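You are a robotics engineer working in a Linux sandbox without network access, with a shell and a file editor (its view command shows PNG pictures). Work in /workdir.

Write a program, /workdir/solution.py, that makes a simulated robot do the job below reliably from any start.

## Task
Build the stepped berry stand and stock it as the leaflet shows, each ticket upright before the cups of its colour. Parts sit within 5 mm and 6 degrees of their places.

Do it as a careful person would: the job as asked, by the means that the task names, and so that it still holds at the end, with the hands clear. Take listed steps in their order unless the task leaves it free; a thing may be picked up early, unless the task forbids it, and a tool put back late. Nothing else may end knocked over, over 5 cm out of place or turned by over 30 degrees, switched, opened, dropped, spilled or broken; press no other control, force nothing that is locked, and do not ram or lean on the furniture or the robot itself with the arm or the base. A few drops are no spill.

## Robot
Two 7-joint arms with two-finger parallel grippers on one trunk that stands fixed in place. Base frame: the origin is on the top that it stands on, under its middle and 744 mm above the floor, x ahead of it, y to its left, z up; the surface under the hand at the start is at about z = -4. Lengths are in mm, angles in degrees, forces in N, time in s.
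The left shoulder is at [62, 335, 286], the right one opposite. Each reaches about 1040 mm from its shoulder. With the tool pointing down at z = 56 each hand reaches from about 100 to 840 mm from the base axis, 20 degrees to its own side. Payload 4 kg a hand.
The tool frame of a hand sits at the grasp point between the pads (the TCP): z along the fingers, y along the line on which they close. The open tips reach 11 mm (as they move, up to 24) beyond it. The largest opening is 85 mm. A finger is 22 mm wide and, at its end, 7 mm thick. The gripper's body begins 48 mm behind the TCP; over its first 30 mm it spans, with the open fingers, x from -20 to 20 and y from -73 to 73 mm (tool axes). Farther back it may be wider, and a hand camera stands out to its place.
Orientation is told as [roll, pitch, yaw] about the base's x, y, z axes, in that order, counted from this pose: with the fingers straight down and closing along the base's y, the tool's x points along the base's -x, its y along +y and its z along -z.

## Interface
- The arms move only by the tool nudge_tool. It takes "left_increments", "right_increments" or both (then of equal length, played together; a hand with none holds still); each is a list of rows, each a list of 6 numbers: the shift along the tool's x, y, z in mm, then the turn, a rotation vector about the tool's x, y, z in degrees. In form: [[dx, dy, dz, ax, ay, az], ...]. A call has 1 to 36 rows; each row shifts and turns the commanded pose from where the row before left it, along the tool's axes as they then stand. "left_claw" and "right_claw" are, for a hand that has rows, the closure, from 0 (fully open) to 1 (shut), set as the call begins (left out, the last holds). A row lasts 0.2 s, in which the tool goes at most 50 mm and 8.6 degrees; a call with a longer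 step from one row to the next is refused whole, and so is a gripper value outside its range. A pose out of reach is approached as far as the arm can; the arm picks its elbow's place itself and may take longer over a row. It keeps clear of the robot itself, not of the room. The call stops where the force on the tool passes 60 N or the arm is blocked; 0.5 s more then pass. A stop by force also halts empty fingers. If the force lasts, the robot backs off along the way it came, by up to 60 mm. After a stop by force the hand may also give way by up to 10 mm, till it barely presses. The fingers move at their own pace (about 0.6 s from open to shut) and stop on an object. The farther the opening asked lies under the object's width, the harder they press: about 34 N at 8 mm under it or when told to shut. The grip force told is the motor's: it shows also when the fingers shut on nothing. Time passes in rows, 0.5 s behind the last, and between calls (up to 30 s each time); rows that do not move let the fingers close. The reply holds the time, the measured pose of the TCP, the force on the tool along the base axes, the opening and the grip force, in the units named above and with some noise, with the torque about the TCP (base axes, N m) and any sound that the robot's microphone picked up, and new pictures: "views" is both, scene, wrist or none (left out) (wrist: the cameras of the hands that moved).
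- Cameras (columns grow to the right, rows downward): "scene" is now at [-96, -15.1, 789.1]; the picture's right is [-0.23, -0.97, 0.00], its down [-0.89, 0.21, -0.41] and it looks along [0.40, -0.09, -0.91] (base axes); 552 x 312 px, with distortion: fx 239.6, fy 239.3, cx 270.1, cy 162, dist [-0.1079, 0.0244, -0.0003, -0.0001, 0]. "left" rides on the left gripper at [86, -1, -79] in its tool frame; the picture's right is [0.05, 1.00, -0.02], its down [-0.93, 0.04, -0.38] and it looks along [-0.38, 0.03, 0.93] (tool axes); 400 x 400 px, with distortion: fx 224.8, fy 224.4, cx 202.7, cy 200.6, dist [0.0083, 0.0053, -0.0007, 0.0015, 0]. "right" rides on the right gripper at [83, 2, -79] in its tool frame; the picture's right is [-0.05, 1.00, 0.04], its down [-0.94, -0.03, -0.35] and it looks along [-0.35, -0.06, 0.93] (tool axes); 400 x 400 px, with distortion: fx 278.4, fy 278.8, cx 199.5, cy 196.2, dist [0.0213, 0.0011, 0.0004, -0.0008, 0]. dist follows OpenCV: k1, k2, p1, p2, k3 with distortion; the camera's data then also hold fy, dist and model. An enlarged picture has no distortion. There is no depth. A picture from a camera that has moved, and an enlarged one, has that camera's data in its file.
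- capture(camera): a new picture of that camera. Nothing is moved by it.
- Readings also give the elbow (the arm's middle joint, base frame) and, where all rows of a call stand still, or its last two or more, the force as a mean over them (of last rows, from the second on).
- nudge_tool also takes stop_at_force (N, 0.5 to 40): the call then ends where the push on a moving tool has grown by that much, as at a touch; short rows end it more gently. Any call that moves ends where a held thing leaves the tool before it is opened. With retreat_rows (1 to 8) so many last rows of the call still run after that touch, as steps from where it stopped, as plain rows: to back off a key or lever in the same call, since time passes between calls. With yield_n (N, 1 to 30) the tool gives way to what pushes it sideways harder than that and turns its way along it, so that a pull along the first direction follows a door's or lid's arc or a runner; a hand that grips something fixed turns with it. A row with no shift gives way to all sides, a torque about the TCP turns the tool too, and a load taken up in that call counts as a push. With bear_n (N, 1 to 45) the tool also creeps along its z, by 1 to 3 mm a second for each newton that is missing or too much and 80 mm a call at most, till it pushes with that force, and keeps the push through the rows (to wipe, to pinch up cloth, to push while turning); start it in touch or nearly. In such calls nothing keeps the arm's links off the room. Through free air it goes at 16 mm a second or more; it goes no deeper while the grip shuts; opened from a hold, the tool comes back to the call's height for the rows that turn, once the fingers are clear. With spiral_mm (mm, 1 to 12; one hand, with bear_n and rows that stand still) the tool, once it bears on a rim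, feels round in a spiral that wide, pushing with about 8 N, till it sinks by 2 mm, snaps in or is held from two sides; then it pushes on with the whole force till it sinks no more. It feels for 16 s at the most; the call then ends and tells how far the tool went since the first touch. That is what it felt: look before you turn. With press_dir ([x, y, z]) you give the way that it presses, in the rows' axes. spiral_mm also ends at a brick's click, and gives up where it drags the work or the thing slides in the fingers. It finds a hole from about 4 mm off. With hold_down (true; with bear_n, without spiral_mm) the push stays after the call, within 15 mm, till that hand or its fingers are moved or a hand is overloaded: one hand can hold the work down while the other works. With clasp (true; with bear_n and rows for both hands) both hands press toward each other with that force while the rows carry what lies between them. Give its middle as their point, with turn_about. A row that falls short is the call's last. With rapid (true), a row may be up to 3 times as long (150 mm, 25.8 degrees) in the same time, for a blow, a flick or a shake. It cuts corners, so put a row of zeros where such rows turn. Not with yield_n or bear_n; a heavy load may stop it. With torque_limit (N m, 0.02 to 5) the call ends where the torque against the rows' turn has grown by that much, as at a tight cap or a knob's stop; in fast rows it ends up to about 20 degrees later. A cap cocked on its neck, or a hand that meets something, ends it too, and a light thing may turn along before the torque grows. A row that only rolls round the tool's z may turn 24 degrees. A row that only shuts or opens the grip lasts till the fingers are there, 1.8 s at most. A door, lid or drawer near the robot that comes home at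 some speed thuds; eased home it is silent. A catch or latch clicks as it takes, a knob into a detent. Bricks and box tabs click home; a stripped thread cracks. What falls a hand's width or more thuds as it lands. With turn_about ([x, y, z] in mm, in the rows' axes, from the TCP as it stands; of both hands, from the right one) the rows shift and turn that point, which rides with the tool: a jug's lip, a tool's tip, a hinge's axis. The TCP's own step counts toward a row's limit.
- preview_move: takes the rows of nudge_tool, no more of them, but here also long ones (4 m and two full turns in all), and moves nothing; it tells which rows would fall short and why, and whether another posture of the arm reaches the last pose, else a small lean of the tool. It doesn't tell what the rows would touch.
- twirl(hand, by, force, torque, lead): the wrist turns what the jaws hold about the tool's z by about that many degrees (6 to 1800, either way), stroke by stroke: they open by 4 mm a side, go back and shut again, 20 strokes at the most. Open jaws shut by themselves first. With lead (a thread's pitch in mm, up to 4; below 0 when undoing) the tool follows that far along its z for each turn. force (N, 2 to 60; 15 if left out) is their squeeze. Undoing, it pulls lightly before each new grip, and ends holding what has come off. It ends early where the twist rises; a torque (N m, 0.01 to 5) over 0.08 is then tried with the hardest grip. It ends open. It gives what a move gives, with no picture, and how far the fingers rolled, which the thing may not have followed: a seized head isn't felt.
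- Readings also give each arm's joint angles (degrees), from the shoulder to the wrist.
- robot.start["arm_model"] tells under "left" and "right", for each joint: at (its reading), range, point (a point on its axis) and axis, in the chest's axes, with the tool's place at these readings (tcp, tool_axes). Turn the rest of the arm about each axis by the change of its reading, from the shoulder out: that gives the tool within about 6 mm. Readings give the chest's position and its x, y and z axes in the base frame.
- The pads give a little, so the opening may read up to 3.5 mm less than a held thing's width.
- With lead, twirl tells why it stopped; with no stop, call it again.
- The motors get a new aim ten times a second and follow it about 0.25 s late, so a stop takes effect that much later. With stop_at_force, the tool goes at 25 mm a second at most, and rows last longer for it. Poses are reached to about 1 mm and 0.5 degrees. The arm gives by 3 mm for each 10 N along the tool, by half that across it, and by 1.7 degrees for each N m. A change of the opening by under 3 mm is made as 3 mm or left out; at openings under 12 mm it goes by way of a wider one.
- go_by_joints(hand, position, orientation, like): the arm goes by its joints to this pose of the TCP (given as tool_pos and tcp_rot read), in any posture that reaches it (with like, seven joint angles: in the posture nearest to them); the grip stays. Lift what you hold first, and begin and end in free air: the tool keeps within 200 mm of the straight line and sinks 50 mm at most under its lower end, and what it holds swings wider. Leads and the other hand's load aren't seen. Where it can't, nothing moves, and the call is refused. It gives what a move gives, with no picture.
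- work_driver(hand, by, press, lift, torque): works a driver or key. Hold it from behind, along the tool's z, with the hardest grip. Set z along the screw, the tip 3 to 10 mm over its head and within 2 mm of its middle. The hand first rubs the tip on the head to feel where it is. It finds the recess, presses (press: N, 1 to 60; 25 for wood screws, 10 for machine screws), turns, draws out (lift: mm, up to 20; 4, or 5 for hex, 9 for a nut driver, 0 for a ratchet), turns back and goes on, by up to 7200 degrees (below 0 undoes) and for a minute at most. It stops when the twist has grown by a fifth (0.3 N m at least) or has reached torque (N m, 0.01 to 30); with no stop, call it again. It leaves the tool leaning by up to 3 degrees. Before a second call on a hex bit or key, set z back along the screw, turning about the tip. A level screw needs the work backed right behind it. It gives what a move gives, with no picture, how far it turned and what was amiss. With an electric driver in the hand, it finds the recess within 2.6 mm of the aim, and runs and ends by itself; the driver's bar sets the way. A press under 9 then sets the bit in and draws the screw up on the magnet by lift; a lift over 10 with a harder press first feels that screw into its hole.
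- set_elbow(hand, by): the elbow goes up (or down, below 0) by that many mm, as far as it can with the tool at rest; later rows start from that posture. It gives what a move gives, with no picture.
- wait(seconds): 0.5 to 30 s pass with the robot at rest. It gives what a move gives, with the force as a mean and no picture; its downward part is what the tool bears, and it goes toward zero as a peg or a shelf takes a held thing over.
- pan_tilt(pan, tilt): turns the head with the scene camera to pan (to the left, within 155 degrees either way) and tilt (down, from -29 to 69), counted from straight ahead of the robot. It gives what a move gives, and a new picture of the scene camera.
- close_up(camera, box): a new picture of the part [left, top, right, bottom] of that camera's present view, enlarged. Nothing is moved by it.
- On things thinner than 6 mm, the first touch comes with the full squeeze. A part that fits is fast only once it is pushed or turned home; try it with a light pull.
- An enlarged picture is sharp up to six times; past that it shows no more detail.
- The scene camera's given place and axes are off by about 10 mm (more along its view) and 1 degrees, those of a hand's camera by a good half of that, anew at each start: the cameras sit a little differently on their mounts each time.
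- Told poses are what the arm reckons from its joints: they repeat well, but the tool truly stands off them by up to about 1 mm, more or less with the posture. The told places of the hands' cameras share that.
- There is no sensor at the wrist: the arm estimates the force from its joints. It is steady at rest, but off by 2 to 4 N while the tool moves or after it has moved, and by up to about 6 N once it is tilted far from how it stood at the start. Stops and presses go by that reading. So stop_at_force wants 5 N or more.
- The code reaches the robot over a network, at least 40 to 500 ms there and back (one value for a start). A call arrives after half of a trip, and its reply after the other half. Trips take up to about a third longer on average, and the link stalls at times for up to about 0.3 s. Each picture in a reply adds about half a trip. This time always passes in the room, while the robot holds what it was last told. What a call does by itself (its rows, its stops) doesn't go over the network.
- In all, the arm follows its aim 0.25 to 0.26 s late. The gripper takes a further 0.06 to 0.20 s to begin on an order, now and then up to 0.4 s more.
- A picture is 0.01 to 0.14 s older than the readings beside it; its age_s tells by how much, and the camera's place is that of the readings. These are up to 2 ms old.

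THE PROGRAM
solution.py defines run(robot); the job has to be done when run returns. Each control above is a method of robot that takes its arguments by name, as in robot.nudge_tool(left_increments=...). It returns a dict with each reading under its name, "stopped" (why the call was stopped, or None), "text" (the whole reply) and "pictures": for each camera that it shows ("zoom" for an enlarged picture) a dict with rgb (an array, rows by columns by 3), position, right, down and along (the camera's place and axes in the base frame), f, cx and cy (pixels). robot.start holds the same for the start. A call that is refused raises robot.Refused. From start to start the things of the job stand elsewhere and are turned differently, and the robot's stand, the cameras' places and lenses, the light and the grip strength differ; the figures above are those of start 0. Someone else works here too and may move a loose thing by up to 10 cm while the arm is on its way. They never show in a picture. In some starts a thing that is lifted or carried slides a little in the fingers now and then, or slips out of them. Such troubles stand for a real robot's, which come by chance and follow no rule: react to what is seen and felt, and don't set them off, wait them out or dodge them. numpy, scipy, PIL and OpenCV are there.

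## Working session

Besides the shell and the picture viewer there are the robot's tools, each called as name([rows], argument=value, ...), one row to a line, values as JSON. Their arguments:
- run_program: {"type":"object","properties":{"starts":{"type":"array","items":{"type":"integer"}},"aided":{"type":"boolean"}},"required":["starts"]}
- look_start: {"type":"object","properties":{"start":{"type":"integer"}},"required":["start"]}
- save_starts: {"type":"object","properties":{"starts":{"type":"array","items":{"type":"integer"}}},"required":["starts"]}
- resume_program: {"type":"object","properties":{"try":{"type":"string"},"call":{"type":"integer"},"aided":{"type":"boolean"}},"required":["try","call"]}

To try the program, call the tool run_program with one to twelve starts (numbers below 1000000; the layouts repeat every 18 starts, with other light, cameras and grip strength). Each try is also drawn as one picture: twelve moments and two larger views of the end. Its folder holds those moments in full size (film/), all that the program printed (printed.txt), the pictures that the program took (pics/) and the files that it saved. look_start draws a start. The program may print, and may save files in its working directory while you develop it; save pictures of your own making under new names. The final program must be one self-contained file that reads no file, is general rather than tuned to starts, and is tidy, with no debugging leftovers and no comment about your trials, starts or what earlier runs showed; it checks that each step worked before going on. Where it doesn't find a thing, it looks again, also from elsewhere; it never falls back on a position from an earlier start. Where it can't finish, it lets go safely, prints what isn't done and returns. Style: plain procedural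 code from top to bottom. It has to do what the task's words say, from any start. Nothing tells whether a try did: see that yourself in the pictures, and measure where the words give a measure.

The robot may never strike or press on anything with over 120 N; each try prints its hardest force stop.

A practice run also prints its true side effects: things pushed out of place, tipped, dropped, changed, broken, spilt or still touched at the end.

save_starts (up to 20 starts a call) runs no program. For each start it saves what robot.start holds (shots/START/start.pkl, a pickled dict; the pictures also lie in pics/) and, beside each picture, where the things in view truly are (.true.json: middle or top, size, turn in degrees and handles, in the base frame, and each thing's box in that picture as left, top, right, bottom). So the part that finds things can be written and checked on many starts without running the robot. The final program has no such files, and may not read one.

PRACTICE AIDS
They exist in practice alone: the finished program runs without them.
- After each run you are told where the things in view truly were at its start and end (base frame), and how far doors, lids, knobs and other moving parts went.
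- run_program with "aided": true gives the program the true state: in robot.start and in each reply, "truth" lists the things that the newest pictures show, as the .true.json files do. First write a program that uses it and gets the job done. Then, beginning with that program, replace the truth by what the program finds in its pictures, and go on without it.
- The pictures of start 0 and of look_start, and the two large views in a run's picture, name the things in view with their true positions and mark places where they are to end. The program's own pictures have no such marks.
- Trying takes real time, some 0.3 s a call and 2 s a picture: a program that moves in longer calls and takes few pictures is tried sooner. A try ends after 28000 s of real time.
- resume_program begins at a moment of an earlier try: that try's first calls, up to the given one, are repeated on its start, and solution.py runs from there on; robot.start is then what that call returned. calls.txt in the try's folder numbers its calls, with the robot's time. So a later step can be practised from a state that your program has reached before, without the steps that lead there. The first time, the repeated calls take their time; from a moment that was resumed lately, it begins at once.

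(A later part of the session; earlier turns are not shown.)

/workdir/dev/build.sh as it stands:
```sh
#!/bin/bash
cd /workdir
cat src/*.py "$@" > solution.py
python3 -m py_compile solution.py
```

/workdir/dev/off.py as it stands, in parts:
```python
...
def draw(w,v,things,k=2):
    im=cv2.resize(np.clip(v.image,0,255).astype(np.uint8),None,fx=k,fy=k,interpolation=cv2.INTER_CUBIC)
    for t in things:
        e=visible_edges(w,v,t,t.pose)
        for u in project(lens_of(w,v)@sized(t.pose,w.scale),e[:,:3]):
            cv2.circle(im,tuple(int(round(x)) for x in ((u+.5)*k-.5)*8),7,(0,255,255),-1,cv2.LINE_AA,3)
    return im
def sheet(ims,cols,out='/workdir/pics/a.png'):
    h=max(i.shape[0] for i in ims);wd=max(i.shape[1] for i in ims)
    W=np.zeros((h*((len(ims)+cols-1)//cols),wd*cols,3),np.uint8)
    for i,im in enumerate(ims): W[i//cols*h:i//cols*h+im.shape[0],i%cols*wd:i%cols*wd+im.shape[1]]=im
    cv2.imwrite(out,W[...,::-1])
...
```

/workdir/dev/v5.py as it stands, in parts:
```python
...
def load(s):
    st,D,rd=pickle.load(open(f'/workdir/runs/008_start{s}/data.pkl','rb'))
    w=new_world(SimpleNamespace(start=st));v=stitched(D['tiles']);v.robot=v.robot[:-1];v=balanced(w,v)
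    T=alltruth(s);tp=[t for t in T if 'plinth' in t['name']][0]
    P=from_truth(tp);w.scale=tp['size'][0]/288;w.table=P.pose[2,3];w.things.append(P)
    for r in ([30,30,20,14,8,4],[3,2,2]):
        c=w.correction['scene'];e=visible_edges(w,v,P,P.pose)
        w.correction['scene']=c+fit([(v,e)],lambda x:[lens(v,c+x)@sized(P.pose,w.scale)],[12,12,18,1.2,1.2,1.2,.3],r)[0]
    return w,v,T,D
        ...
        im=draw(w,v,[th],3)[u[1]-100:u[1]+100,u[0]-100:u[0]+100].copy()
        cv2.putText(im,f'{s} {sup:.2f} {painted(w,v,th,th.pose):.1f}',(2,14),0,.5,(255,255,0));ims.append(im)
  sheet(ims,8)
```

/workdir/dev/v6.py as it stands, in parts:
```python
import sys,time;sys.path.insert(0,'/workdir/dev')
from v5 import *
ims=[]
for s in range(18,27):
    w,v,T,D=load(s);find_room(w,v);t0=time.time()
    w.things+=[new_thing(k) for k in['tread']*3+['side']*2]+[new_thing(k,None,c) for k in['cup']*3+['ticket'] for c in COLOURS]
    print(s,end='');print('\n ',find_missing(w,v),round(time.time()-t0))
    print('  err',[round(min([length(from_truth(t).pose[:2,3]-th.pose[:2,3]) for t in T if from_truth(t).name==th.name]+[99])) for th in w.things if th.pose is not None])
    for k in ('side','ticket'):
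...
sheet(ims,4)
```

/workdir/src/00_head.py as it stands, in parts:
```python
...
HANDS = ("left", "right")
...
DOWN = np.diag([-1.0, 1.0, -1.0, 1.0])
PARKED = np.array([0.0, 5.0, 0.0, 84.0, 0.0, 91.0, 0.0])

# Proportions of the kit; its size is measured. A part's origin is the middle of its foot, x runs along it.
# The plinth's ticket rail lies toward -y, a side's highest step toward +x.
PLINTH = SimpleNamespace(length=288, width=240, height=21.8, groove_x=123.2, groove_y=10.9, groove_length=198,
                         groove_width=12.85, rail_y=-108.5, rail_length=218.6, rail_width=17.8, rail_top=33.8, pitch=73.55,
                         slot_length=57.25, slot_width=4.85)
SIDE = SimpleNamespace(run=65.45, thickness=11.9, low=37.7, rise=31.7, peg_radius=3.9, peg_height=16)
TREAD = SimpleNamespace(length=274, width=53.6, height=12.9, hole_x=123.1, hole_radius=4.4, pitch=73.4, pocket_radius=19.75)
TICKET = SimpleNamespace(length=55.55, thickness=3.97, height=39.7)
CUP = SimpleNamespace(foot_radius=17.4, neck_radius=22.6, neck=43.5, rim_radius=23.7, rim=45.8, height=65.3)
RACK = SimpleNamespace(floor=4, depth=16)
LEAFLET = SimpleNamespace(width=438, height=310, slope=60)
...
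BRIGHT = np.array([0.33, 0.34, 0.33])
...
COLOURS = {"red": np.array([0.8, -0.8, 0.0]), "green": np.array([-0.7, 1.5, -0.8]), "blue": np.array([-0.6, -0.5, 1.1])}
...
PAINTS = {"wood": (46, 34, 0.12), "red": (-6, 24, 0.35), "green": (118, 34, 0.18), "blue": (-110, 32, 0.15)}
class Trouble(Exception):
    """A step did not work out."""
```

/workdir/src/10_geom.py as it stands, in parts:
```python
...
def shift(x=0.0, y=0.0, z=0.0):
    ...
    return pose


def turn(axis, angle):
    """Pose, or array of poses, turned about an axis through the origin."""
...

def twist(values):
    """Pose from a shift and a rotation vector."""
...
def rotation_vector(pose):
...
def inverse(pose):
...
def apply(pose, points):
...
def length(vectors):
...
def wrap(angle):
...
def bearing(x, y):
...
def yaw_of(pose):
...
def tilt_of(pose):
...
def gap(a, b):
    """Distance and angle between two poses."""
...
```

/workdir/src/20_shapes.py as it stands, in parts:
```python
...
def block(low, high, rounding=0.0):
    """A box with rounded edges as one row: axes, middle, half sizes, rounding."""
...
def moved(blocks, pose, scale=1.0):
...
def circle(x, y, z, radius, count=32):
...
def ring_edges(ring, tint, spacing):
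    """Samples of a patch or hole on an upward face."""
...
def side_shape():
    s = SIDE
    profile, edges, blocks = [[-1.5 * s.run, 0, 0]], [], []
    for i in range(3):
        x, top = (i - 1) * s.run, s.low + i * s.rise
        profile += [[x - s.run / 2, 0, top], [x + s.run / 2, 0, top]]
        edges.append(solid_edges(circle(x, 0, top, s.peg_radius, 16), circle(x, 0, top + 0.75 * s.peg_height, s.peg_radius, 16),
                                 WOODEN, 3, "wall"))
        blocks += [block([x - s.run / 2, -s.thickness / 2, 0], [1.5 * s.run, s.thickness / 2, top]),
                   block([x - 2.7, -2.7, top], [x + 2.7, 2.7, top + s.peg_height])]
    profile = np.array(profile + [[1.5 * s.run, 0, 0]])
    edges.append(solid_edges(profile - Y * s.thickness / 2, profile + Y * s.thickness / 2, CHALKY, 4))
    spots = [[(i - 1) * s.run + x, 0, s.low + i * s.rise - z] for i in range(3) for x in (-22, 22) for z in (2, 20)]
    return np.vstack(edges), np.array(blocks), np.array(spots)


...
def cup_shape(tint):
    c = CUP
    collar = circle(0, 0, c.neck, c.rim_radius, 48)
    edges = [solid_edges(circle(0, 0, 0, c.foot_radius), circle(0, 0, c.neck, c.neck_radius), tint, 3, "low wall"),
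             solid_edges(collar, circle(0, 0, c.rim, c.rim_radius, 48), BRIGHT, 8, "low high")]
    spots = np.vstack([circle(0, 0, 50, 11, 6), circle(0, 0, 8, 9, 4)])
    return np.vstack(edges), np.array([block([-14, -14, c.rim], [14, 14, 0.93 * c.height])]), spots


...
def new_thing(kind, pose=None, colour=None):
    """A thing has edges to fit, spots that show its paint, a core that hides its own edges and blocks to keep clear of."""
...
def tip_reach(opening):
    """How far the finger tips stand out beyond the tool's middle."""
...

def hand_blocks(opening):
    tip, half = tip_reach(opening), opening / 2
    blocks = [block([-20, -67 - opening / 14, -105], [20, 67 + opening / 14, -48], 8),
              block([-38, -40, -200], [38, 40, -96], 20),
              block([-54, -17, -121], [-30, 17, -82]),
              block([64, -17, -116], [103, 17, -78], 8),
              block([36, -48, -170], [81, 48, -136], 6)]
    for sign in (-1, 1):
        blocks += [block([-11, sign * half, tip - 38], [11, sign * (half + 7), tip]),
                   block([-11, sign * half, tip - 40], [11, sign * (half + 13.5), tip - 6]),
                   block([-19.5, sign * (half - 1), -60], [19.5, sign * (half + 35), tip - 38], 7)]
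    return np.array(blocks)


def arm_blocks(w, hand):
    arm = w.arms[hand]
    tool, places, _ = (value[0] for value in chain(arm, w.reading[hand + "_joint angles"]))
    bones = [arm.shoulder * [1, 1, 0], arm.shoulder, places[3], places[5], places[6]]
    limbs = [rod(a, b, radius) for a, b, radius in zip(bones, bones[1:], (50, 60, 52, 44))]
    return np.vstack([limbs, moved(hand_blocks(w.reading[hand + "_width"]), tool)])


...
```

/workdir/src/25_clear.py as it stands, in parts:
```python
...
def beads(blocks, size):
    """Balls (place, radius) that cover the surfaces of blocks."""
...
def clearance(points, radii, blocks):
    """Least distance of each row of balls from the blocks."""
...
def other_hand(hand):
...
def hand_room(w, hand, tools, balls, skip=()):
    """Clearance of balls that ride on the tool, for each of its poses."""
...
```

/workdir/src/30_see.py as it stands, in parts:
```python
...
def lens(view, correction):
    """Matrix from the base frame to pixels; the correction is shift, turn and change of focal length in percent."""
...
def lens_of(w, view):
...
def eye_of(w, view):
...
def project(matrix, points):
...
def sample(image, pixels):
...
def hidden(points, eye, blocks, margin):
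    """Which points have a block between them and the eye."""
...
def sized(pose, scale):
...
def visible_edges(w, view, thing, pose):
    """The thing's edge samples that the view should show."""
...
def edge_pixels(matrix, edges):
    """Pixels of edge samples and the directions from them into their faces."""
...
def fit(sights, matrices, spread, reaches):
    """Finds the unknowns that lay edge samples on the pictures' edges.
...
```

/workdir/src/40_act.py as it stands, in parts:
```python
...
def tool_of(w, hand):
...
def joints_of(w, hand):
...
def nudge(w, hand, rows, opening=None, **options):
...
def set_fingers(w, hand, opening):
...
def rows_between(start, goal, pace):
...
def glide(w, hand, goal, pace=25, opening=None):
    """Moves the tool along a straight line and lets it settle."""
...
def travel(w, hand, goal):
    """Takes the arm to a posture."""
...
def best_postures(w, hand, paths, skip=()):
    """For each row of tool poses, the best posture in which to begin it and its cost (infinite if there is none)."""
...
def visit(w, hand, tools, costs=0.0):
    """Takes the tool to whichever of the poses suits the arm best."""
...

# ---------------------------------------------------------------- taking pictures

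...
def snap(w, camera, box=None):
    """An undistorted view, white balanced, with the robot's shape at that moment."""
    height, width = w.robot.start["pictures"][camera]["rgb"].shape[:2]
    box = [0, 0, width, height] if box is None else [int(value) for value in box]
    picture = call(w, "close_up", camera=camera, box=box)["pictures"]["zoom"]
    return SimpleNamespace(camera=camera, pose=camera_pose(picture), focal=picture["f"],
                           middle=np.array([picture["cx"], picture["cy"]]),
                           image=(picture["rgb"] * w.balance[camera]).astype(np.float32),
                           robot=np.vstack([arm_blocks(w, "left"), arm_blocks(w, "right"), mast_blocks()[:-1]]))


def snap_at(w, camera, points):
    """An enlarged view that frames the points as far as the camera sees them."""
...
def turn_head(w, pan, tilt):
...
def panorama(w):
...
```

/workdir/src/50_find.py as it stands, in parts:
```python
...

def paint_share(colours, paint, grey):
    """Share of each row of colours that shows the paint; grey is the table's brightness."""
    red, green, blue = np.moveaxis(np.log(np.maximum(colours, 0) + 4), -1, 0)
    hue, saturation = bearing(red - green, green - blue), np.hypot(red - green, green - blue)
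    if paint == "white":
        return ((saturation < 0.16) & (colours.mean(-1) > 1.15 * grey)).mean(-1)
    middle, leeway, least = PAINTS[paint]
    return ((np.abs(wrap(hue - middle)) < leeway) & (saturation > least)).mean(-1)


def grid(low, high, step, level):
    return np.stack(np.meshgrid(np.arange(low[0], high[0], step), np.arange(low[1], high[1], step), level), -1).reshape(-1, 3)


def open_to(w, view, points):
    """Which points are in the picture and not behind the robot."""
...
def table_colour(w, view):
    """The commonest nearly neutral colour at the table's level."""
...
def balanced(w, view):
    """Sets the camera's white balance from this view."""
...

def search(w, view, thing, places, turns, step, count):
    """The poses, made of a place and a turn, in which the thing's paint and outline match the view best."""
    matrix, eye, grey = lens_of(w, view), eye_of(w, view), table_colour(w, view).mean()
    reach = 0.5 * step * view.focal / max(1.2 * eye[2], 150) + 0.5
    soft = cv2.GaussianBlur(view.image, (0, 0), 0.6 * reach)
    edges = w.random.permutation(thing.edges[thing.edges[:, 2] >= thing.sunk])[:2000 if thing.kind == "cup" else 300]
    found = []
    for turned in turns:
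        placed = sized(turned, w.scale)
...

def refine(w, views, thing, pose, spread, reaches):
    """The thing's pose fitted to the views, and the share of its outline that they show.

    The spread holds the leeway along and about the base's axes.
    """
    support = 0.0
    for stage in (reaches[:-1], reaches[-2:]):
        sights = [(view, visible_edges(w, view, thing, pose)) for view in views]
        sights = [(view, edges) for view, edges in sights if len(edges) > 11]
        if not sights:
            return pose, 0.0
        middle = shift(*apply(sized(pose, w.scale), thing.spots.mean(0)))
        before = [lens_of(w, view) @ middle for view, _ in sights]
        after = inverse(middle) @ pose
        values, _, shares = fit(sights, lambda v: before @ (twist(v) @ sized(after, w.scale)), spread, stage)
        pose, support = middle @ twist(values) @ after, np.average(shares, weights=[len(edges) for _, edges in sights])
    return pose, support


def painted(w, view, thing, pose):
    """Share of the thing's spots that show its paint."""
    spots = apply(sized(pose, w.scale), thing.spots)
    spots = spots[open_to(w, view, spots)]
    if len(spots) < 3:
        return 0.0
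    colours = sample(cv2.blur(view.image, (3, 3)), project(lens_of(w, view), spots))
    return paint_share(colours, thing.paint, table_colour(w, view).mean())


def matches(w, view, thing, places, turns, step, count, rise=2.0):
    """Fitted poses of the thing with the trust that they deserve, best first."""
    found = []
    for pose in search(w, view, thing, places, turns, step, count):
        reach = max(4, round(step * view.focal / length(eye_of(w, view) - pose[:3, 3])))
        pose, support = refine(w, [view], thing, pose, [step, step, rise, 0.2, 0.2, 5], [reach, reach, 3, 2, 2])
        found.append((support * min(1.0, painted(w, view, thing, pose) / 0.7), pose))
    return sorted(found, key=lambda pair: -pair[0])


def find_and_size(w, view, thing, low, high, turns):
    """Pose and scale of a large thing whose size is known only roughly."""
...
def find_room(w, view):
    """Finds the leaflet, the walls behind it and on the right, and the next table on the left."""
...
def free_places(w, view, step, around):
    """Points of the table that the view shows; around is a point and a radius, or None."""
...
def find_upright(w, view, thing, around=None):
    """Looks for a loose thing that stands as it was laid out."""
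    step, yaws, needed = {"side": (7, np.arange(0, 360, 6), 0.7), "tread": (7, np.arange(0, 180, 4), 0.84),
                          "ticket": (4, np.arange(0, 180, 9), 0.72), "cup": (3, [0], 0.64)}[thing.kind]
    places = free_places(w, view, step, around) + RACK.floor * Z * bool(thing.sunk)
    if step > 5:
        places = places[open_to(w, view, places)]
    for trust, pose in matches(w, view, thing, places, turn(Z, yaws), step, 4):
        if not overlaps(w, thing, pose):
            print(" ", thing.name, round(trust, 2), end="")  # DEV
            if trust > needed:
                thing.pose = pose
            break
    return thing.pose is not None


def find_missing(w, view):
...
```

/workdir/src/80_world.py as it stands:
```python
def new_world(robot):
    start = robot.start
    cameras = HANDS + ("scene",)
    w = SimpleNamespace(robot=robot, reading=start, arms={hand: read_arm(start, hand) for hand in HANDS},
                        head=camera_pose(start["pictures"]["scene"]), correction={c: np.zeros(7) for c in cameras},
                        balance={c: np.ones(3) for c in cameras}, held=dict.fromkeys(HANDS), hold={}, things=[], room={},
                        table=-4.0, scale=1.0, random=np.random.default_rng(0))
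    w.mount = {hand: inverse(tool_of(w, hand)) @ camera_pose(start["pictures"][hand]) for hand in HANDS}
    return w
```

View /workdir/pics/a.png

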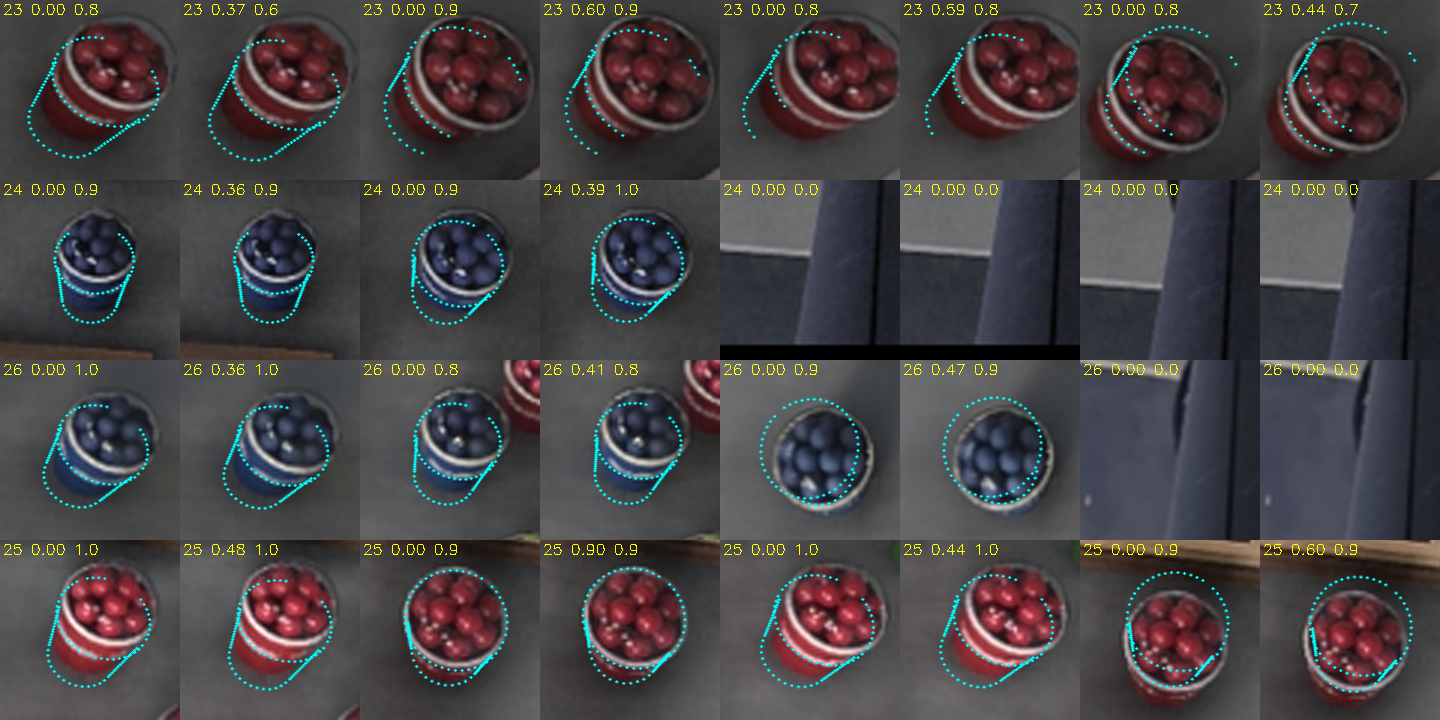

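```bash
cd /workdir && python3 - <<'E'
p='/workdir/src/50_find.py';s=open(p).read()
a=s.index('def paint_share');b=s.index('def grid')
s=s[:a]+s[b:]
a=s.index('def search');b=s.index('def refine')
s=s[:a]+'''def pixels_per_mm(w, view):
    return view.focal / max(1.2 * eye_of(w, view)[2], 150)


def paint_map(w, view, paint):
    """1 where the view shows the paint, with lettering and small gaps filled in, and 0 elsewhere."""
    if paint not in view.maps:
        soft = cv2.GaussianBlur(view.image, (0, 0), 1.0)
        red, green, blue = cv2.split(np.log(soft + 4))
        hue, saturation = bearing(red - green, green - blue), np.hypot(red - green, green - blue)
        if paint == "white":
            mask = (saturation < 0.16) & (soft.mean(-1) > 1.15 * table_colour(w, view).mean())
        else:
            middle, leeway, least = PAINTS[paint]
            mask = (np.abs(wrap(hue - middle)) < leeway) & (saturation > least)
        size = 2 * round(4 * pixels_per_mm(w, view)) + 1
        view.maps[paint] = cv2.morphologyEx(cv2.medianBlur(mask.astype(np.uint8), 3), cv2.MORPH_CLOSE,
                                            cv2.getStructuringElement(cv2.MORPH_ELLIPSE, (size, size))).astype(np.float32)
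    return view.maps[paint]


def search(w, view, thing, places, turns, step, count):
    """The poses, made of a place and a turn, in which the thing's paint and outline match the view best."""
    matrix, eye = lens_of(w, view), eye_of(w, view)
    reach = 0.5 * step * pixels_per_mm(w, view) + 0.5
    soft, paint = (cv2.GaussianBlur(image, (0, 0), 0.6 * reach) for image in (view.image, paint_map(w, view, thing.paint)))
    edges = w.random.permutation(thing.edges[thing.edges[:, 2] >= thing.sunk])[:2000 if thing.kind == "cup" else 300]
    found = []
    for turned in turns:
        placed = sized(turned, w.scale)
        spots, near = apply(placed, thing.spots), places
        for some, least in ((spots[::len(spots) // 3], 0.4), (spots, 0.7)):
            share = sample(paint, project(matrix, near[:, None] + some)).mean(1)
            near, share = near[share > least], share[share > least]
        points = apply(placed, edges[:, :3])
        along, inner, outer = (edges[:, i:i + 3] @ turned[:3, :3].T for i in (3, 6, 9))
        which, edge_of = np.nonzero(((eye - near) @ inner.T > (points * inner).sum(1))
                                    & ((eye - near) @ outer.T <= (points * outer).sum(1)))
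        pixels, inward = edge_pixels(matrix, np.c_[near[which] + points[edge_of], along[edge_of]])
        inside, outside = sample(soft, pixels + reach * inward), sample(soft, pixels - reach * inward)
        rise = ((inside - outside) * edges[edge_of, 12:]).sum(1) / ((inside + outside).mean(1) / 2 + 15)
        outline = np.bincount(which, np.tanh(np.maximum(rise, 0) / 0.15), len(near)) / (np.bincount(which, None, len(near)) + 1)
        found += [(outline[i] + share[i], shift(*near[i]) @ turned) for i in np.argsort(-outline - share)[:40 * count]]
    best = []
    for _, pose in sorted(found, key=lambda pair: -pair[0]):
        if all(length(pose[:3, 3] - other[:3, 3]) > 2.5 * step for other in best):
            best.append(pose)
            if len(best) == count:
                break
    return best


'''+s[b:]
a=s.index('    spots = spots[open_to');b=s.index('def matches')
s=s[:a]+'''    spots = spots[open_to(w, view, spots)]
    return sample(paint_map(w, view, thing.paint), project(lens_of(w, view), spots)).sum() / max(len(spots), 4)


'''+s[b:]
open(p,'w').write(s)
p='/workdir/src/20_shapes.py';s=open(p).read()
s=s.replace('np.vstack([circle(0, 0, 50, 11, 6), circle(0, 0, 8, 9, 4)])','np.vstack([circle(0, 0, z, radius, 8) for z, radius in ((2, 15), (25, 18), (49, 18), (58, 9))])')
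open(p,'w').write(s)
p='/workdir/src/40_act.py';s=open(p).read()
s=s.replace('''picture["cy"]]),
''','''picture["cy"]]), maps={},
''')
open(p,'w').write(s)
E
sed -i "s/v.robot=v.robot\[:-1\];/v.robot=v.robot[:-1];v.maps={};/" dev/v5.py dev/v4.py; sed -i '/for k in (.side.,.ticket.)/,$d' dev/v6.py; dev/build.sh; python3 dev/v6.py | grep -v err
```

```text
18  tread 0.98  tread 0.98  tread 0.98  side 0.89  side 0.67  red cup 0.89  green cup 0.89  blue cup 0.86  red cup 0.0  green cup 0.83  blue cup 0.0  green cup 0.82  red ticket 1.0  green ticket 1.0  blue ticket 1.0
  ['blue cup', 'red cup', 'side'] 9
19  tread 1.0  tread 1.0  tread 1.0  side 0.97  side 1.0  red cup 0.89  green cup 0.92  blue cup 0.86  red cup 0.82  green cup 0.84  blue cup 0.75  green cup 0.74  blue cup 0.0  red ticket 1.0  green ticket 1.0  blue ticket 1.0
  ['blue cup', 'red cup'] 10
20  tread 0.98  tread 1.0  tread 1.0  side 0.99  side 0.99  red cup 0.87  green cup 0.88  blue cup 0.89  red cup 0.83  green cup 0.85  blue cup 0.82  red cup 0.0  green cup 0.78  red ticket 1.0  green ticket 1.0  blue ticket 1.0
  ['blue cup', 'red cup'] 8
21  tread 0.99  tread 1.0  tread 1.0  side 0.97  side 0.99  red cup 0.93  green cup 0.88  blue cup 0.91  red cup 0.0  green cup 0.0  red ticket 1.0  green ticket 0.53  blue ticket 1.0
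  ['blue cup', 'green cup', 'green ticket', 'red cup'] 8
22  tread 0.97  tread 0.97  tread 0.97  side 0.95  side 0.99  red cup 0.9  green cup 0.97  blue cup 0.92  red cup 0.9  green cup 0.94  blue cup 0.8  red cup 0.88  green cup 0.7  blue cup 0.65  red ticket 1.0  green ticket 1.0  blue ticket 1.0
  [] 10
23  tread 1.0  tread 1.0  tread 1.0  side 0.98  side 0.47  red cup 0.86  green cup 0.9  blue cup 0.83  red cup 0.79  green cup 0.86  blue cup 0.82  red cup 0.76  green cup 0.84  blue cup 0.0  red ticket 1.0  green ticket 1.0  blue ticket 1.0
  ['blue cup', 'side'] 10
24  tread 0.97  tread 1.0  tread 1.0  side 0.93  side 0.62  red cup 0.86  green cup 0.86  blue cup 0.8  red cup 0.76  green cup 0.74  blue cup 0.67  red cup 0.74  blue cup 0.0  red ticket 1.0  green ticket 1.0  blue ticket 1.0
  ['blue cup', 'green cup', 'side'] 10
25  tread 0.95  tread 1.0  tread 1.0  side 0.99  side 0.97  red cup 0.9  green cup 0.74  blue cup 0.84  red cup 0.86  green cup 0.55  blue cup 0.78  red cup 0.85  blue cup 0.67  red ticket 1.0  green ticket 1.0  blue ticket 1.0
  ['green cup'] 10
26  tread 0.96  tread 0.96  tread 0.96  side 0.92  side 0.95  red cup 0.9  green cup 0.91  blue cup 0.72  red cup 0.84  green cup 0.88  blue cup 0.69  red cup 0.73  green cup 0.67  blue cup 0.47  red ticket 1.0  green ticket 1.0  blue ticket 1.0
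  ['blue cup'] 8
```

```bash
cd /workdir && python3 - <<'E'
p='/workdir/src/50_find.py';s=open(p).read()
s=s.replace('''    found = []
    for turned in turns:''','''    middle = apply(sized(turns[0], w.scale), thing.spots)[:, 2].mean() * Z
    places = places[sample(cv2.dilate(paint, np.ones((15, 15))), project(matrix, places + middle)) > 0.5]
    places = places[open_to(w, view, places + middle)]
    found = []
    for turned in turns:''')
s=s.replace('''    if step > 5:
        places = places[open_to(w, view, places)]
''','')
open(p,'w').write(s)
p='/workdir/src/20_shapes.py';s=open(p).read()
s=s.replace('for x in (-22, 22) for z in (2, 20)]','for x, z in ((-24, 7), (-12, 1), (12, 1), (24, 7))]')
open(p,'w').write(s)
E
dev/build.sh; cat > dev/v7.py <<'E'
import sys,time;sys.path.insert(0,'/workdir/dev')
from v5 import *
ims=[]
for s in (18,21,24,26):
    w,v,T,D=load(s);find_room(w,v);v=D['right'][0];v.maps={};v.image=v.image.astype(np.float32);v=balanced(w,v)
    for c in COLOURS:
      th=new_thing('cup',None,c);L=[]
      for sup,p in matches(w,v,th,free_places(w,v,3,None),turn(Z,[0]),3,6):
        if any(gap(p,q)[0]<30 for q in L) or sup<.2: continue
        L.append(p);th.pose=p
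        u=project(lens_of(w,v),p[:3,3]+30*Z).astype(int)*4+100
        im=np.pad(draw(w,v,[th],4),((100,100),(100,100),(0,0)))[u[1]-90:u[1]+90,u[0]-90:u[0]+90].copy()
        cv2.putText(im,f'{s} {sup:.2f} {painted(w,v,th,th.pose):.1f}',(2,14),0,.5,(255,255,0));ims.append(im)
sheet(ims,8)
E
python3 dev/v7.py;  python3 dev/v6.py | grep '\[' | grep -v err
```

```text
  ['blue cup', 'red cup', 'side'] 7
  ['blue cup', 'red cup'] 8
  ['blue cup', 'red cup'] 7
  ['blue cup', 'green cup', 'green ticket', 'red cup'] 6
  [] 9
  ['blue cup'] 8
  ['blue cup', 'green cup'] 9
  ['green cup'] 9
  ['blue cup'] 7
```

View /workdir/pics/a.png

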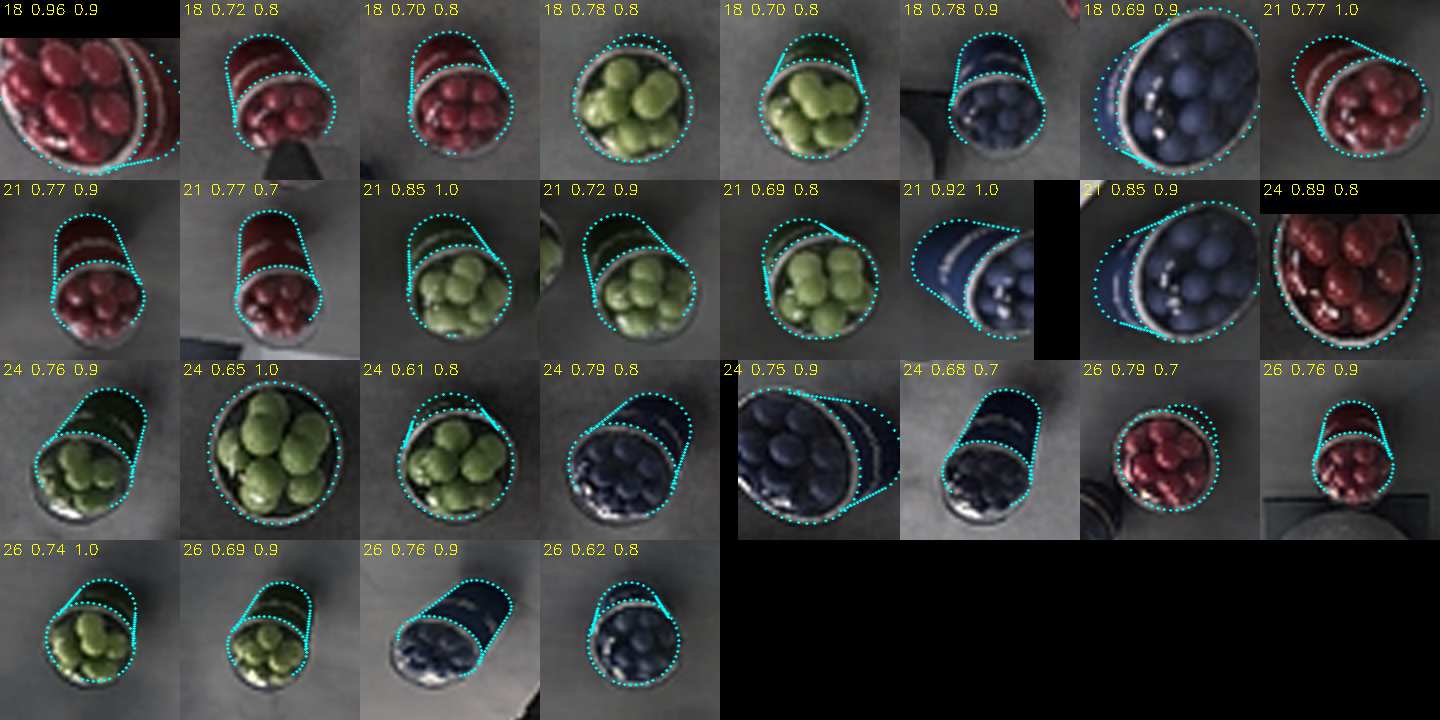

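```bash
cd /workdir && python3 - <<'E'
p='/workdir/src/50_find.py';s=open(p).read()
s=s.replace('(spots, 0.7))','(spots, 0.6 if thing.colour else 0.7))').replace('"cup": (3, [0], 0.64)','"cup": (3, [0], 0.56)').replace('painted(w, view, thing, pose) / 0.7','painted(w, view, thing, pose) / 0.65')
a=s.index('def refine');b=s.index('def painted')
s=s[:a]+'''def refine(w, views, thing, pose, spread, reaches, axes=np.eye(4), riders=()):
    """The thing's pose fitted to the views, and the share of its outline that they show.

    The spread holds the leeway along and about the given axes. Riders are things that sit on it and move with it.
    """
    support = 0.0
    seats = [(thing, np.eye(4))] + [(rider, rider.seat) for rider in riders]
    for stage in (reaches[:-1], reaches[-2:]):
        seen = [(view, visible_edges(w, view, part, pose @ seat), seat) for view in views for part, seat in seats]
        seen = [sight for sight in seen if len(sight[1]) > 11]
        if not seen:
            return pose, 0.0
        middle = shift(*apply(sized(pose, w.scale), thing.spots.mean(0)) - axes[:3, 3]) @ axes
        before = np.array([lens_of(w, view) @ middle for view, _, _ in seen])
        after = np.array([sized(inverse(middle) @ pose @ seat, w.scale) for _, _, seat in seen])
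        values, _, shares = fit([sight[:2] for sight in seen], lambda v: before @ twist(v) @ after, spread, stage)
        pose = middle @ twist(values) @ inverse(middle) @ pose
        support = np.average(shares, weights=[len(edges) for _, edges, _ in seen])
    return pose, support


'''+s[b:]
open(p,'w').write(s)

p='/workdir/src/20_shapes.py';s=open(p).read()
s=s.replace('''BRIGHT, 8, "low high")]''','''BRIGHT, 8, "low high"),
             ring_edges(circle(0, 0, c.rim, c.mouth_radius, 48), -BRIGHT, 8)]''')
a=s.index('def hand_blocks');b=s.index('def arm_blocks')
s=s[:a]+'''def hand_blocks(opening):
    """Five blocks for the body and the camera, then those of the fingers."""
    tip, half = tip_reach(opening), opening / 2
    blocks = [block([-20, -64 - opening / 10, -105], [20, 64 + opening / 10, -56], 8),
              block([-38, -40, -200], [38, 40, -96], 20),
              block([-54, -17, -121], [-30, 17, -82]),
              block([64, -17, -116], [103, 17, -78], 8),
              block([36, -48, -170], [81, 48, -136], 6)]
    for sign in (-1, 1):
        blocks += [block([-11, sign * half, tip - 38], [11, sign * (half + 7), tip]),
                   block([-11, sign * half, tip - 40], [11, sign * (half + 13.5), tip - 6])]
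        joints = np.array([[0, 13, -77], [0, half + 8, tip - 45], [0, half + 26, tip - 51],
                           [0, 55 + opening / 11, -63 - opening / 4]]) * [1, sign, 1]
        for a, b, width in zip(joints, joints[1:], (19.5, 14, 19.5)):
            link = block([-width, -length(b - a) / 2 - 6, -6], [width, length(b - a) / 2 + 6, 6], 4)
            blocks.append(moved(link, shift(*(a + b) / 2) @ turn(X, bearing(*(b - a)[1:])))[0])
    return np.array(blocks)


'''+s[b:]
open(p,'w').write(s)
p='/workdir/src/00_head.py';s=open(p).read()
s=s.replace('rim=45.8,','rim=45.8, mouth_radius=21.7,')
s=s.replace('PARKED = np.array([0.0, 5.0, 0.0, 84.0, 0.0, 91.0, 0.0])','PARKED = np.array([0.0, -22.0, 0.0, 80.0, 0.0, 65.0, 0.0])')
s=s.replace('slot_width=4.85)','slot_width=4.85, groove_floor=6, slot_floor=22)').replace('pocket_radius=19.75)','pocket_radius=19.75,\n                        pocket_floor=4)')
open(p,'w').write(s)
E
cat > src/60_survey.py <<'E'
# ---------------------------------------------------------------- getting to know the table

def look_at(w, hand, point, distance, spin=None, lean=0.0):
    """A view of the point from a hand's camera, with the tool turned about as wished."""
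    spins, leans = (values.ravel() for values in np.meshgrid(np.arange(-180, 180, 15), np.arange(-40, 41, 10)))
    tools = turn(Z, spins) @ turn(Y, leans) @ DOWN
    tools[:, :3, 3] = point - tools[:, :3, :3] @ apply(w.mount[hand], distance * Z)
    visit(w, hand, tools, ((leans - lean) / 15) ** 2 + (0 if spin is None else (wrap(spins - spin) / 30) ** 2))
    return snap(w, hand)


def find_plinth_and_room(w):
    """Returns the scene view in which they were found."""
    for pan, tilt in ((0, 58), (-14, 54), (14, 54), (0, 48)):
        turn_head(w, pan, tilt)
        view = balanced(w, panorama(w))
        try:
            w.plinth.pose, w.scale = find_and_size(w, view, w.plinth, [100, -480], [620, 480], turn(Z, np.arange(0, 360, 4)))
            find_room(w, view)
            return view
        except Trouble as trouble:
            print(f"Looking again: {trouble}.")
    raise Trouble("the plinth or the leaflet was not found")


def plinth_views(w, hand):
    """Views of the plinth from several sides and at several slants."""
    middle = w.plinth.pose[:3, 3]
    facing = bearing(*(middle - w.arms[hand].shoulder)[:2]) + 180
    views = []
    for spin, lean, distance in ((-90, -15, 390), (-45, 20, 330), (0, 0, 290), (45, 20, 400), (90, -15, 340)):
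        try:
            views.append(look_at(w, hand, middle, distance, facing + spin, lean))
        except Trouble as trouble:
            print(f"One view of the plinth is left out: {trouble}.")
            back_off(w, hand)
    if len(views) < 3:
        raise Trouble(f"the {hand} camera could not be calibrated")
    table = np.median([table_colour(w, view) for view in views], 0)
    w.balance[hand] = table.mean() / table
    return views


def calibrate(w, views):
    """Fits the cameras' mountings together with the plinth's place, height and size."""
    cameras = list(w.correction)
    spread = np.r_[np.tile([6, 6, 6, 0.6, 0.6, 0.6, 0.3], 2), 10, 10, 15, 1, 1, 1, 0.3, 15, 15, 8, 1.5, 0.04]
    pose, scale, total = w.plinth.pose, w.scale, np.zeros(len(spread))

    def placed(v):
        return pose @ twist([*v[21:24], 0, 0, v[24]])

    def matrices(v):
        return [lens(view, v[7 * cameras.index(view.camera):]) @ sized(placed(v), scale * (1 + v[25])) for view in views]

    for reaches in ([30, 24, 18, 12, 8, 5], [5, 3, 2, 2, 2]):
        sights = [(view, visible_edges(w, view, w.plinth, w.plinth.pose)) for view in views]
        total, doubt, shares = fit(sights, matrices, spread, reaches, total)
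        w.correction = dict(zip(cameras, total[:21].reshape(3, 7)))
        w.plinth.pose, w.scale = placed(total), scale * (1 + total[25])
    w.table = w.plinth.pose[2, 3]
    print("calibrated", w.correction, doubt, shares, w.plinth.pose[:3, 3], yaw_of(w.plinth.pose), w.scale * 288)  # DEV
    if shares.min() < 0.7:
        raise Trouble("the views of the plinth do not agree")


def find_parts(w, view):
    """Finds the missing parts in a scene view, and with the hands' cameras where that fails."""
    missing = find_missing(w, view)
    points = apply(w.top.frame, grid(np.add(w.top.low, [100, 120]), w.top.high, 240, 0))
    points = points[~hidden(points, eye_of(w, view), w.room["leaflet"], 0)]
    shown = [open_to(w, view, point + circle(0, 0, 0, 80)).mean() for point in points]
    while missing and len(points):
        kin = [t.pose[:3, 3] for t in w.things if t.pose is not None and t.seat is None and t.kind in " ".join(missing)]
        first = np.argmin(shown + length(points - np.mean(kin or [points[0]], 0)) / 400)
        try:
            missing = find_missing(w, look_with_either(w, points[first], 460))
        except Trouble as trouble:
            print(f"One look is left out: {trouble}.")
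        print("looked", points[first], missing)  # DEV
        points, shown = np.delete(points, first, 0), np.delete(shown, first)


def look_with_either(w, point, distance):
    hand = HANDS[bool(point[1] < 0)]
    travel(w, other_hand(hand), PARKED)
    return look_at(w, hand, point, distance)


def read_leaflet(w):
    """The colours of the three columns, left to right, from the leaflet's last panel."""
    panel = grid([LEAFLET.width * 0.16, 0], [LEAFLET.width * 0.5, LEAFLET.height * 0.32], 1, 0)
    points = apply(w.leaflet, panel)
    for attempt in range(3):
        view = look_with_either(w, points.mean(0), 300 + 60 * attempt) if attempt else snap_at(w, "scene", points)
        pixels = project(lens_of(w, view), points)
        counts = {colour: ndimage.uniform_filter1d(np.bincount((panel[:, 0] - panel[0, 0]).round().astype(int),
                                                               sample(paint_map(w, view, colour), pixels)), 11)
                  for colour in COLOURS}
        order = sorted(counts, key=lambda colour: counts[colour].argmax())
        pitches = np.diff([counts[colour].argmax() for colour in order])
        print("leaflet", order, pitches, [c.max() for c in counts.values()])  # DEV
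        if min(count.max() for count in counts.values()) > 12 and pitches.min() > 0.6 * pitches.max():
            return order
    raise Trouble("the leaflet could not be read")


def survey(w):
    """Measures the room and the cameras and finds all parts; the hands stay high meanwhile."""
    w.room["unseen"] = block([-400, -1500, 0], [1500, 1500, 130])
    for hand in HANDS:
        travel(w, hand, PARKED)
    views = [find_plinth_and_room(w)]
    for hand in HANDS:
        views += plinth_views(w, hand)
        travel(w, hand, PARKED)
    calibrate(w, views)
    find_room(w, views[0])
    w.columns = read_leaflet(w)
    find_parts(w, views[0])
    del w.room["unseen"]
    racks = {"side": block([-112, -22, -4], [112, 22, RACK.depth]), "ticket": block([-40, -12, -4], [40, 12, RACK.depth])}
    w.room["racks"] = np.reshape([moved(racks[t.kind], t.pose, w.scale) for t in w.things if t.sunk and t.pose is not None], (-1, 16))


E
cat > src/70_plan.py <<'E'
# ---------------------------------------------------------------- planning a transfer

def new_grip(point, width, depth, spin, lean, cost):
    """A way to hold a thing: the pads close on the point, and their tips reach the depth beyond it."""
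    pose = shift(*point) @ turn(Z, spin) @ turn(Y, lean) @ DOWN @ shift(z=depth - tip_reach(width))
    return SimpleNamespace(pose=pose, width=width, cost=cost + (lean / 16) ** 2)


def grips(w, thing):
    """The ways to hold the thing, cheapest first."""
    s, leans = w.scale, np.array([0, 12, -12, 24, -24, 36, -36, 48, -48])
    if thing.kind == "cup":
        found = [new_grip(s * (CUP.rim - 1) * Z, 2 * s * CUP.rim_radius, 13, 0, lean, 0) for lean in leans]
    elif thing.kind == "side":
        found = [new_grip(s * np.array([6, 0, z]), s * SIDE.thickness, 14, spin, lean, (z - 50) / 20 + spin / 120)
                 for z in (50, 56) for spin in (0, 180) for lean in leans[:5]]
    elif thing.kind == "tread":
        found = [new_grip([x, 0, 2.5 + 11 * abs(np.sin(np.radians(lean)))], s * TREAD.width, 0, 0, lean, abs(x) / 10 + abs(lean) / 12)
                 for x in (0, 25, -25) for lean in leans[:7]]
    else:
        found = [new_grip(s * 30 * Z, s * TICKET.length, 10, 90, lean, 0) for lean in leans]
    body = moved(thing.blocks, np.eye(4), s)
    fitting = []
    for grip in found:
        balls = beads(hand_blocks(grip.width)[:5], 8)
        if clearance(apply(grip.pose, balls[:, :3])[None], balls[:, 3], body)[0] > 3:
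            fitting.append(grip)
    return sorted(fitting, key=lambda grip: grip.cost)


def likenesses(thing):
    """Turns that leave the thing looking the same."""
    return turn(Z, {"cup": np.arange(0, 360, 10), "side": [0]}.get(thing.kind, [0, 180]))


def best_approach(w, hand, thing, tools, opening, picking):
    """Cost, tool pose and first posture of the best of several ways to pick or place the thing."""
    balls = beads(hand_blocks(opening), 6)
    lowered = SimpleNamespace(**{**vars(w), "table": w.table - 12})
    back, up = tools @ shift(z=-HOVER if picking else -60), shift(z=LIFT) @ tools
    room = np.where((apply(tools, balls[:, :3])[..., 2] - balls[:, 3]).min(1) > w.table, 200.0, 0.0)
    for poses in (tools, tools @ shift(z=-15), tools @ shift(z=-35), tools @ shift(z=-60), back, shift(z=LIFT / 2) @ tools, up):
        alive = room > 1.5
        room[alive] = np.minimum(room[alive], hand_room(lowered, hand, poses[alive], balls, [thing]))
    alive = room > 1.5
    if not alive.any():
        return np.inf, None, None
    joints, cost = best_postures(w, hand, np.stack([back, tools, up] if picking else [up, tools, back], 1)[alive], [thing])
    cost += 6 * np.maximum(1 - room[alive] / 12, 0) ** 2 + (joints[:, 6] / 200) ** 2
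    return cost.min(), tools[alive][cost.argmin()], joints[cost.argmin()]


def with_parked(w, hand):
    """The world as it will be once that arm is out of the way."""
    return SimpleNamespace(**{**vars(w), "reading": {**w.reading, hand + "_joint angles": PARKED}})


def plan_transfer(w, thing, target):
    """The hand and grip that take the thing to the target most easily, or None."""
    best = None
    for grip in grips(w, thing):
        for hand in sorted(HANDS, key=lambda hand: length(w.arms[hand].shoulder - thing.pose[:3, 3])):
            limit = best.cost if best else np.inf
            cost = grip.cost + 0.5 * (np.abs(joints_of(w, other_hand(hand)) - PARKED).max() > 10)
            world = with_parked(w, other_hand(hand))
            if cost < limit:
                effort, tool, joints = best_approach(world, hand, thing, thing.pose @ likenesses(thing) @ grip.pose, grip.width + 15, True)
                cost += effort
            if cost < limit:
                cost += best_approach(world, hand, thing, target @ likenesses(thing) @ grip.pose, grip.width + 8, False)[0]
            if cost < limit:
                best = SimpleNamespace(hand=hand, grip=grip, cost=cost, tool=tool, joints=joints)
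    return best


E
python3 - <<'E'
p='/workdir/src/00_head.py';s=open(p).read()
s=s.replace('\n\n# Proportions','\nHOVER, LIFT = 100, 55\n\n# Proportions')
open(p,'w').write(s)
p='/workdir/src/80_world.py';s=open(p).read()
s=s.replace('''    return w
''','''    w.plinth = new_thing("plinth")
    w.things = [w.plinth] + [new_thing(kind) for kind in 3 * ["tread"] + 2 * ["side"]]
    w.things += [new_thing(kind, colour=colour) for kind in 3 * ["cup"] + ["ticket"] for colour in COLOURS]
    return w
''').replace('things=[], ','')
open(p,'w').write(s)
p='/workdir/src/40_act.py';s=open(p).read()
s=s.replace('''# ---------------------------------------------------------------- taking''','''def back_off(w, hand):
    """Raises the hand a little, as far as that goes."""
    tool = tool_of(w, hand)
    if tool[2, 3] < 200:
        nudge(w, hand, rows_between(tool, shift(z=LIFT) @ tool, 15))


# ---------------------------------------------------------------- taking''')
open(p,'w').write(s)
E
cat > dev/quiet.py <<'E'
import builtins, pickle, time
_W = []
def print(*a, **k):
    with open('log.txt', 'a') as f:
        builtins.print(*a, file=f, **k)
np.set_printoptions(precision=2, suppress=True, linewidth=200)
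_snap, _call, _N, _C = snap, call, [0], [0]
TRUTH = {}
def call(w, control, **a):
    _C[0] += 1
    r = _call(w, control, **a)
    if r.get('truth'): TRUTH['last'] = r['truth']
    if r.get('stopped'): print('   [%d] %s stopped: %s' % (_C[0], control, r['stopped']))
    return r
def state(w):
    d = {k: v for k, v in vars(w).items() if k != 'robot'}
    d['reading'] = {k: v for k, v in w.reading.items() if k != 'pictures'}
    return d
def snap(w, camera, box=None):
    v = _snap(w, camera, box)
    d = state(w)
    d['things'] = [SimpleNamespace(**{k: x for k, x in vars(t).items() if k not in ('edges', 'spots', 'core', 'blocks')}) for t in w.things]
    d['held'] = {h: next((i for i, t in enumerate(w.things) if t is w.held[h]), None) for h in HANDS}
    d.pop('plinth'); d.pop('steps', None)
    pickle.dump(({**vars(v), 'image': cv2.imencode('.png', np.clip(v.image, 0, 255).astype(np.uint8))[1]}, d), open('v%04d.pkl' % _C[0], 'wb'))
    return v
def checkpoint(w):
    pickle.dump(state(w), open('w%04d.pkl' % _C[0], 'wb'))
    print('== call', _C[0], 'clock', w.reading['clock'], 'cpu', round(time.process_time()))
def d6(a, b):
    e = inverse(a) @ b
    return np.r_[e[:3, 3], rotation_vector(e)]
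E
cat > dev/t5.py <<'E'
def seats(w):
    p,s=PLINTH,w.scale;out=[]
    for i in (-1,1): out.append(('side',shift(i*p.groove_x*s,p.groove_y*s,p.groove_floor*s)@turn(Z,90)))
    rows=[(p.groove_y+(i-1)*SIDE.run,p.groove_floor+SIDE.low+i*SIDE.rise) for i in range(3)]
    for y,z in rows: out.append(('tread',shift(0,y*s,z*s)))
    for i,c in enumerate(w.columns):
        for y,z in rows: out.append((c+' cup',shift((i-1)*TREAD.pitch*s,y*s,(z+TREAD.pocket_floor)*s)))
    for i,c in enumerate(w.columns): out.append((c+' ticket',shift((i-1)*p.pitch*s,p.rail_y*s,p.slot_floor*s)))
    return out
def run(robot):
    w=new_world(robot)
    turn_head(w,-20,0);snap(w,'scene');turn_head(w,-120,20);snap(w,'scene')
    survey(w);checkpoint(w)
    for name,seat in seats(w):
      try:
        thing=[t for t in w.things if t.name==name and t.seat is None and t.pose is not None][0]
        plan=plan_transfer(w,thing,w.plinth.pose@seat)
        if plan is None: print('NO PLAN',name);continue
        h=plan.hand;print(name,h,'cost',round(plan.cost,1),'lean',round(180-tilt_of(plan.tool)),plan.joints)
        travel(w,other_hand(h),PARKED);travel(w,h,plan.joints);set_fingers(w,h,85)
        v=snap(w,h);old=thing.pose
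        thing.pose,sup=refine(w,[v],thing,old,[5,5,.5,.1,.1,3],[10,6,3,2,2]);print(' hover',d6(old,thing.pose),sup)
        tool=thing.pose@inverse(old)@plan.tool
        glide(w,h,tool@shift(z=-40),opening=plan.grip.width+15);glide(w,h,tool,10)
        print(' at',d6(tool,tool_of(w,h)))
        wd=set_fingers(w,h,plan.grip.width-(4 if thing.colour else 8));print(' width',wd,plan.grip.width,w.reading[h+'_grip_force'],w.reading[h+'_wrist_force'])
        w.held[h]=thing;w.hold[h]=inverse(tool_of(w,h))@thing.pose;thing.sunk=0
        glide(w,h,shift(z=LIFT)@tool_of(w,h),10);thing.pose=tool_of(w,h)@w.hold[h];snap(w,h)
        c,tool,j=best_approach(w,h,thing,w.plinth.pose@seat@likenesses(thing)@inverse(w.hold[h]),plan.grip.width+8,False)
        seat=inverse(w.plinth.pose)@tool@w.hold[h]
        travel(w,h,j)
        glide(w,h,shift(z=28)@tool,10)
        v=snap(w,h);T=tool_of(w,h);thing.pose=T@w.hold[h]
        riders=[t for t in w.things if t.seat is not None]
        P,sup=refine(w,[v],w.plinth,w.plinth.pose,[3,3,.5,.1,.1,1],[8,5,3,2,2],riders=riders);print(' stand',d6(w.plinth.pose@seat,P@seat),sup)
        Q,sup=refine(w,[v],thing,thing.pose,[2,1,2,.5,3,.5],[8,5,3,2,2],T);print(' held',d6(thing.pose,Q),sup,w.reading[h+'_width'])
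        goal=P@seat@inverse(Q)@T
        for z in (24,20): glide(w,h,shift(z=z)@goal,4);print(' err',d6(P@seat,tool_of(w,h)@inverse(T)@Q))
        r=nudge(w,h,rows_between(tool_of(w,h),shift(z=-6)@goal,2),stop_at_force=8)
        print(' down',d6(P@seat,tool_of(w,h)@inverse(T)@Q),r[h+'_wrist_force'],r[h+'_moment'])
        thing.pose=tool_of(w,h)@inverse(T)@Q;snap(w,h)
        set_fingers(w,h,plan.grip.width+8);w.held[h]=None
        glide(w,h,tool_of(w,h)@shift(z=-60),15);set_fingers(w,h,85)
        thing.seat=seat;thing.pose=w.plinth.pose@seat
        v=snap(w,h);Q,sup=refine(w,[v],thing,thing.pose,[2,2,2,1,1,1],[8,5,3,2,2]);print(' after',d6(thing.pose,Q),sup)
        print(' truth',[(t['centre'],t['foot_top_z'],t['tilt'],t['yaw']) for t in TRUTH['last'] if t['name'].endswith('plinth') or t['name'].endswith(thing.kind) and length(t['centre'][:2]-thing.pose[:2,3])<30],thing.pose[:3,3])
        checkpoint(w)
      except Trouble as e:
        print('TROUBLE',e);return
E
dev/build.sh dev/quiet.py dev/t5.py
```

```text
(no output)
```

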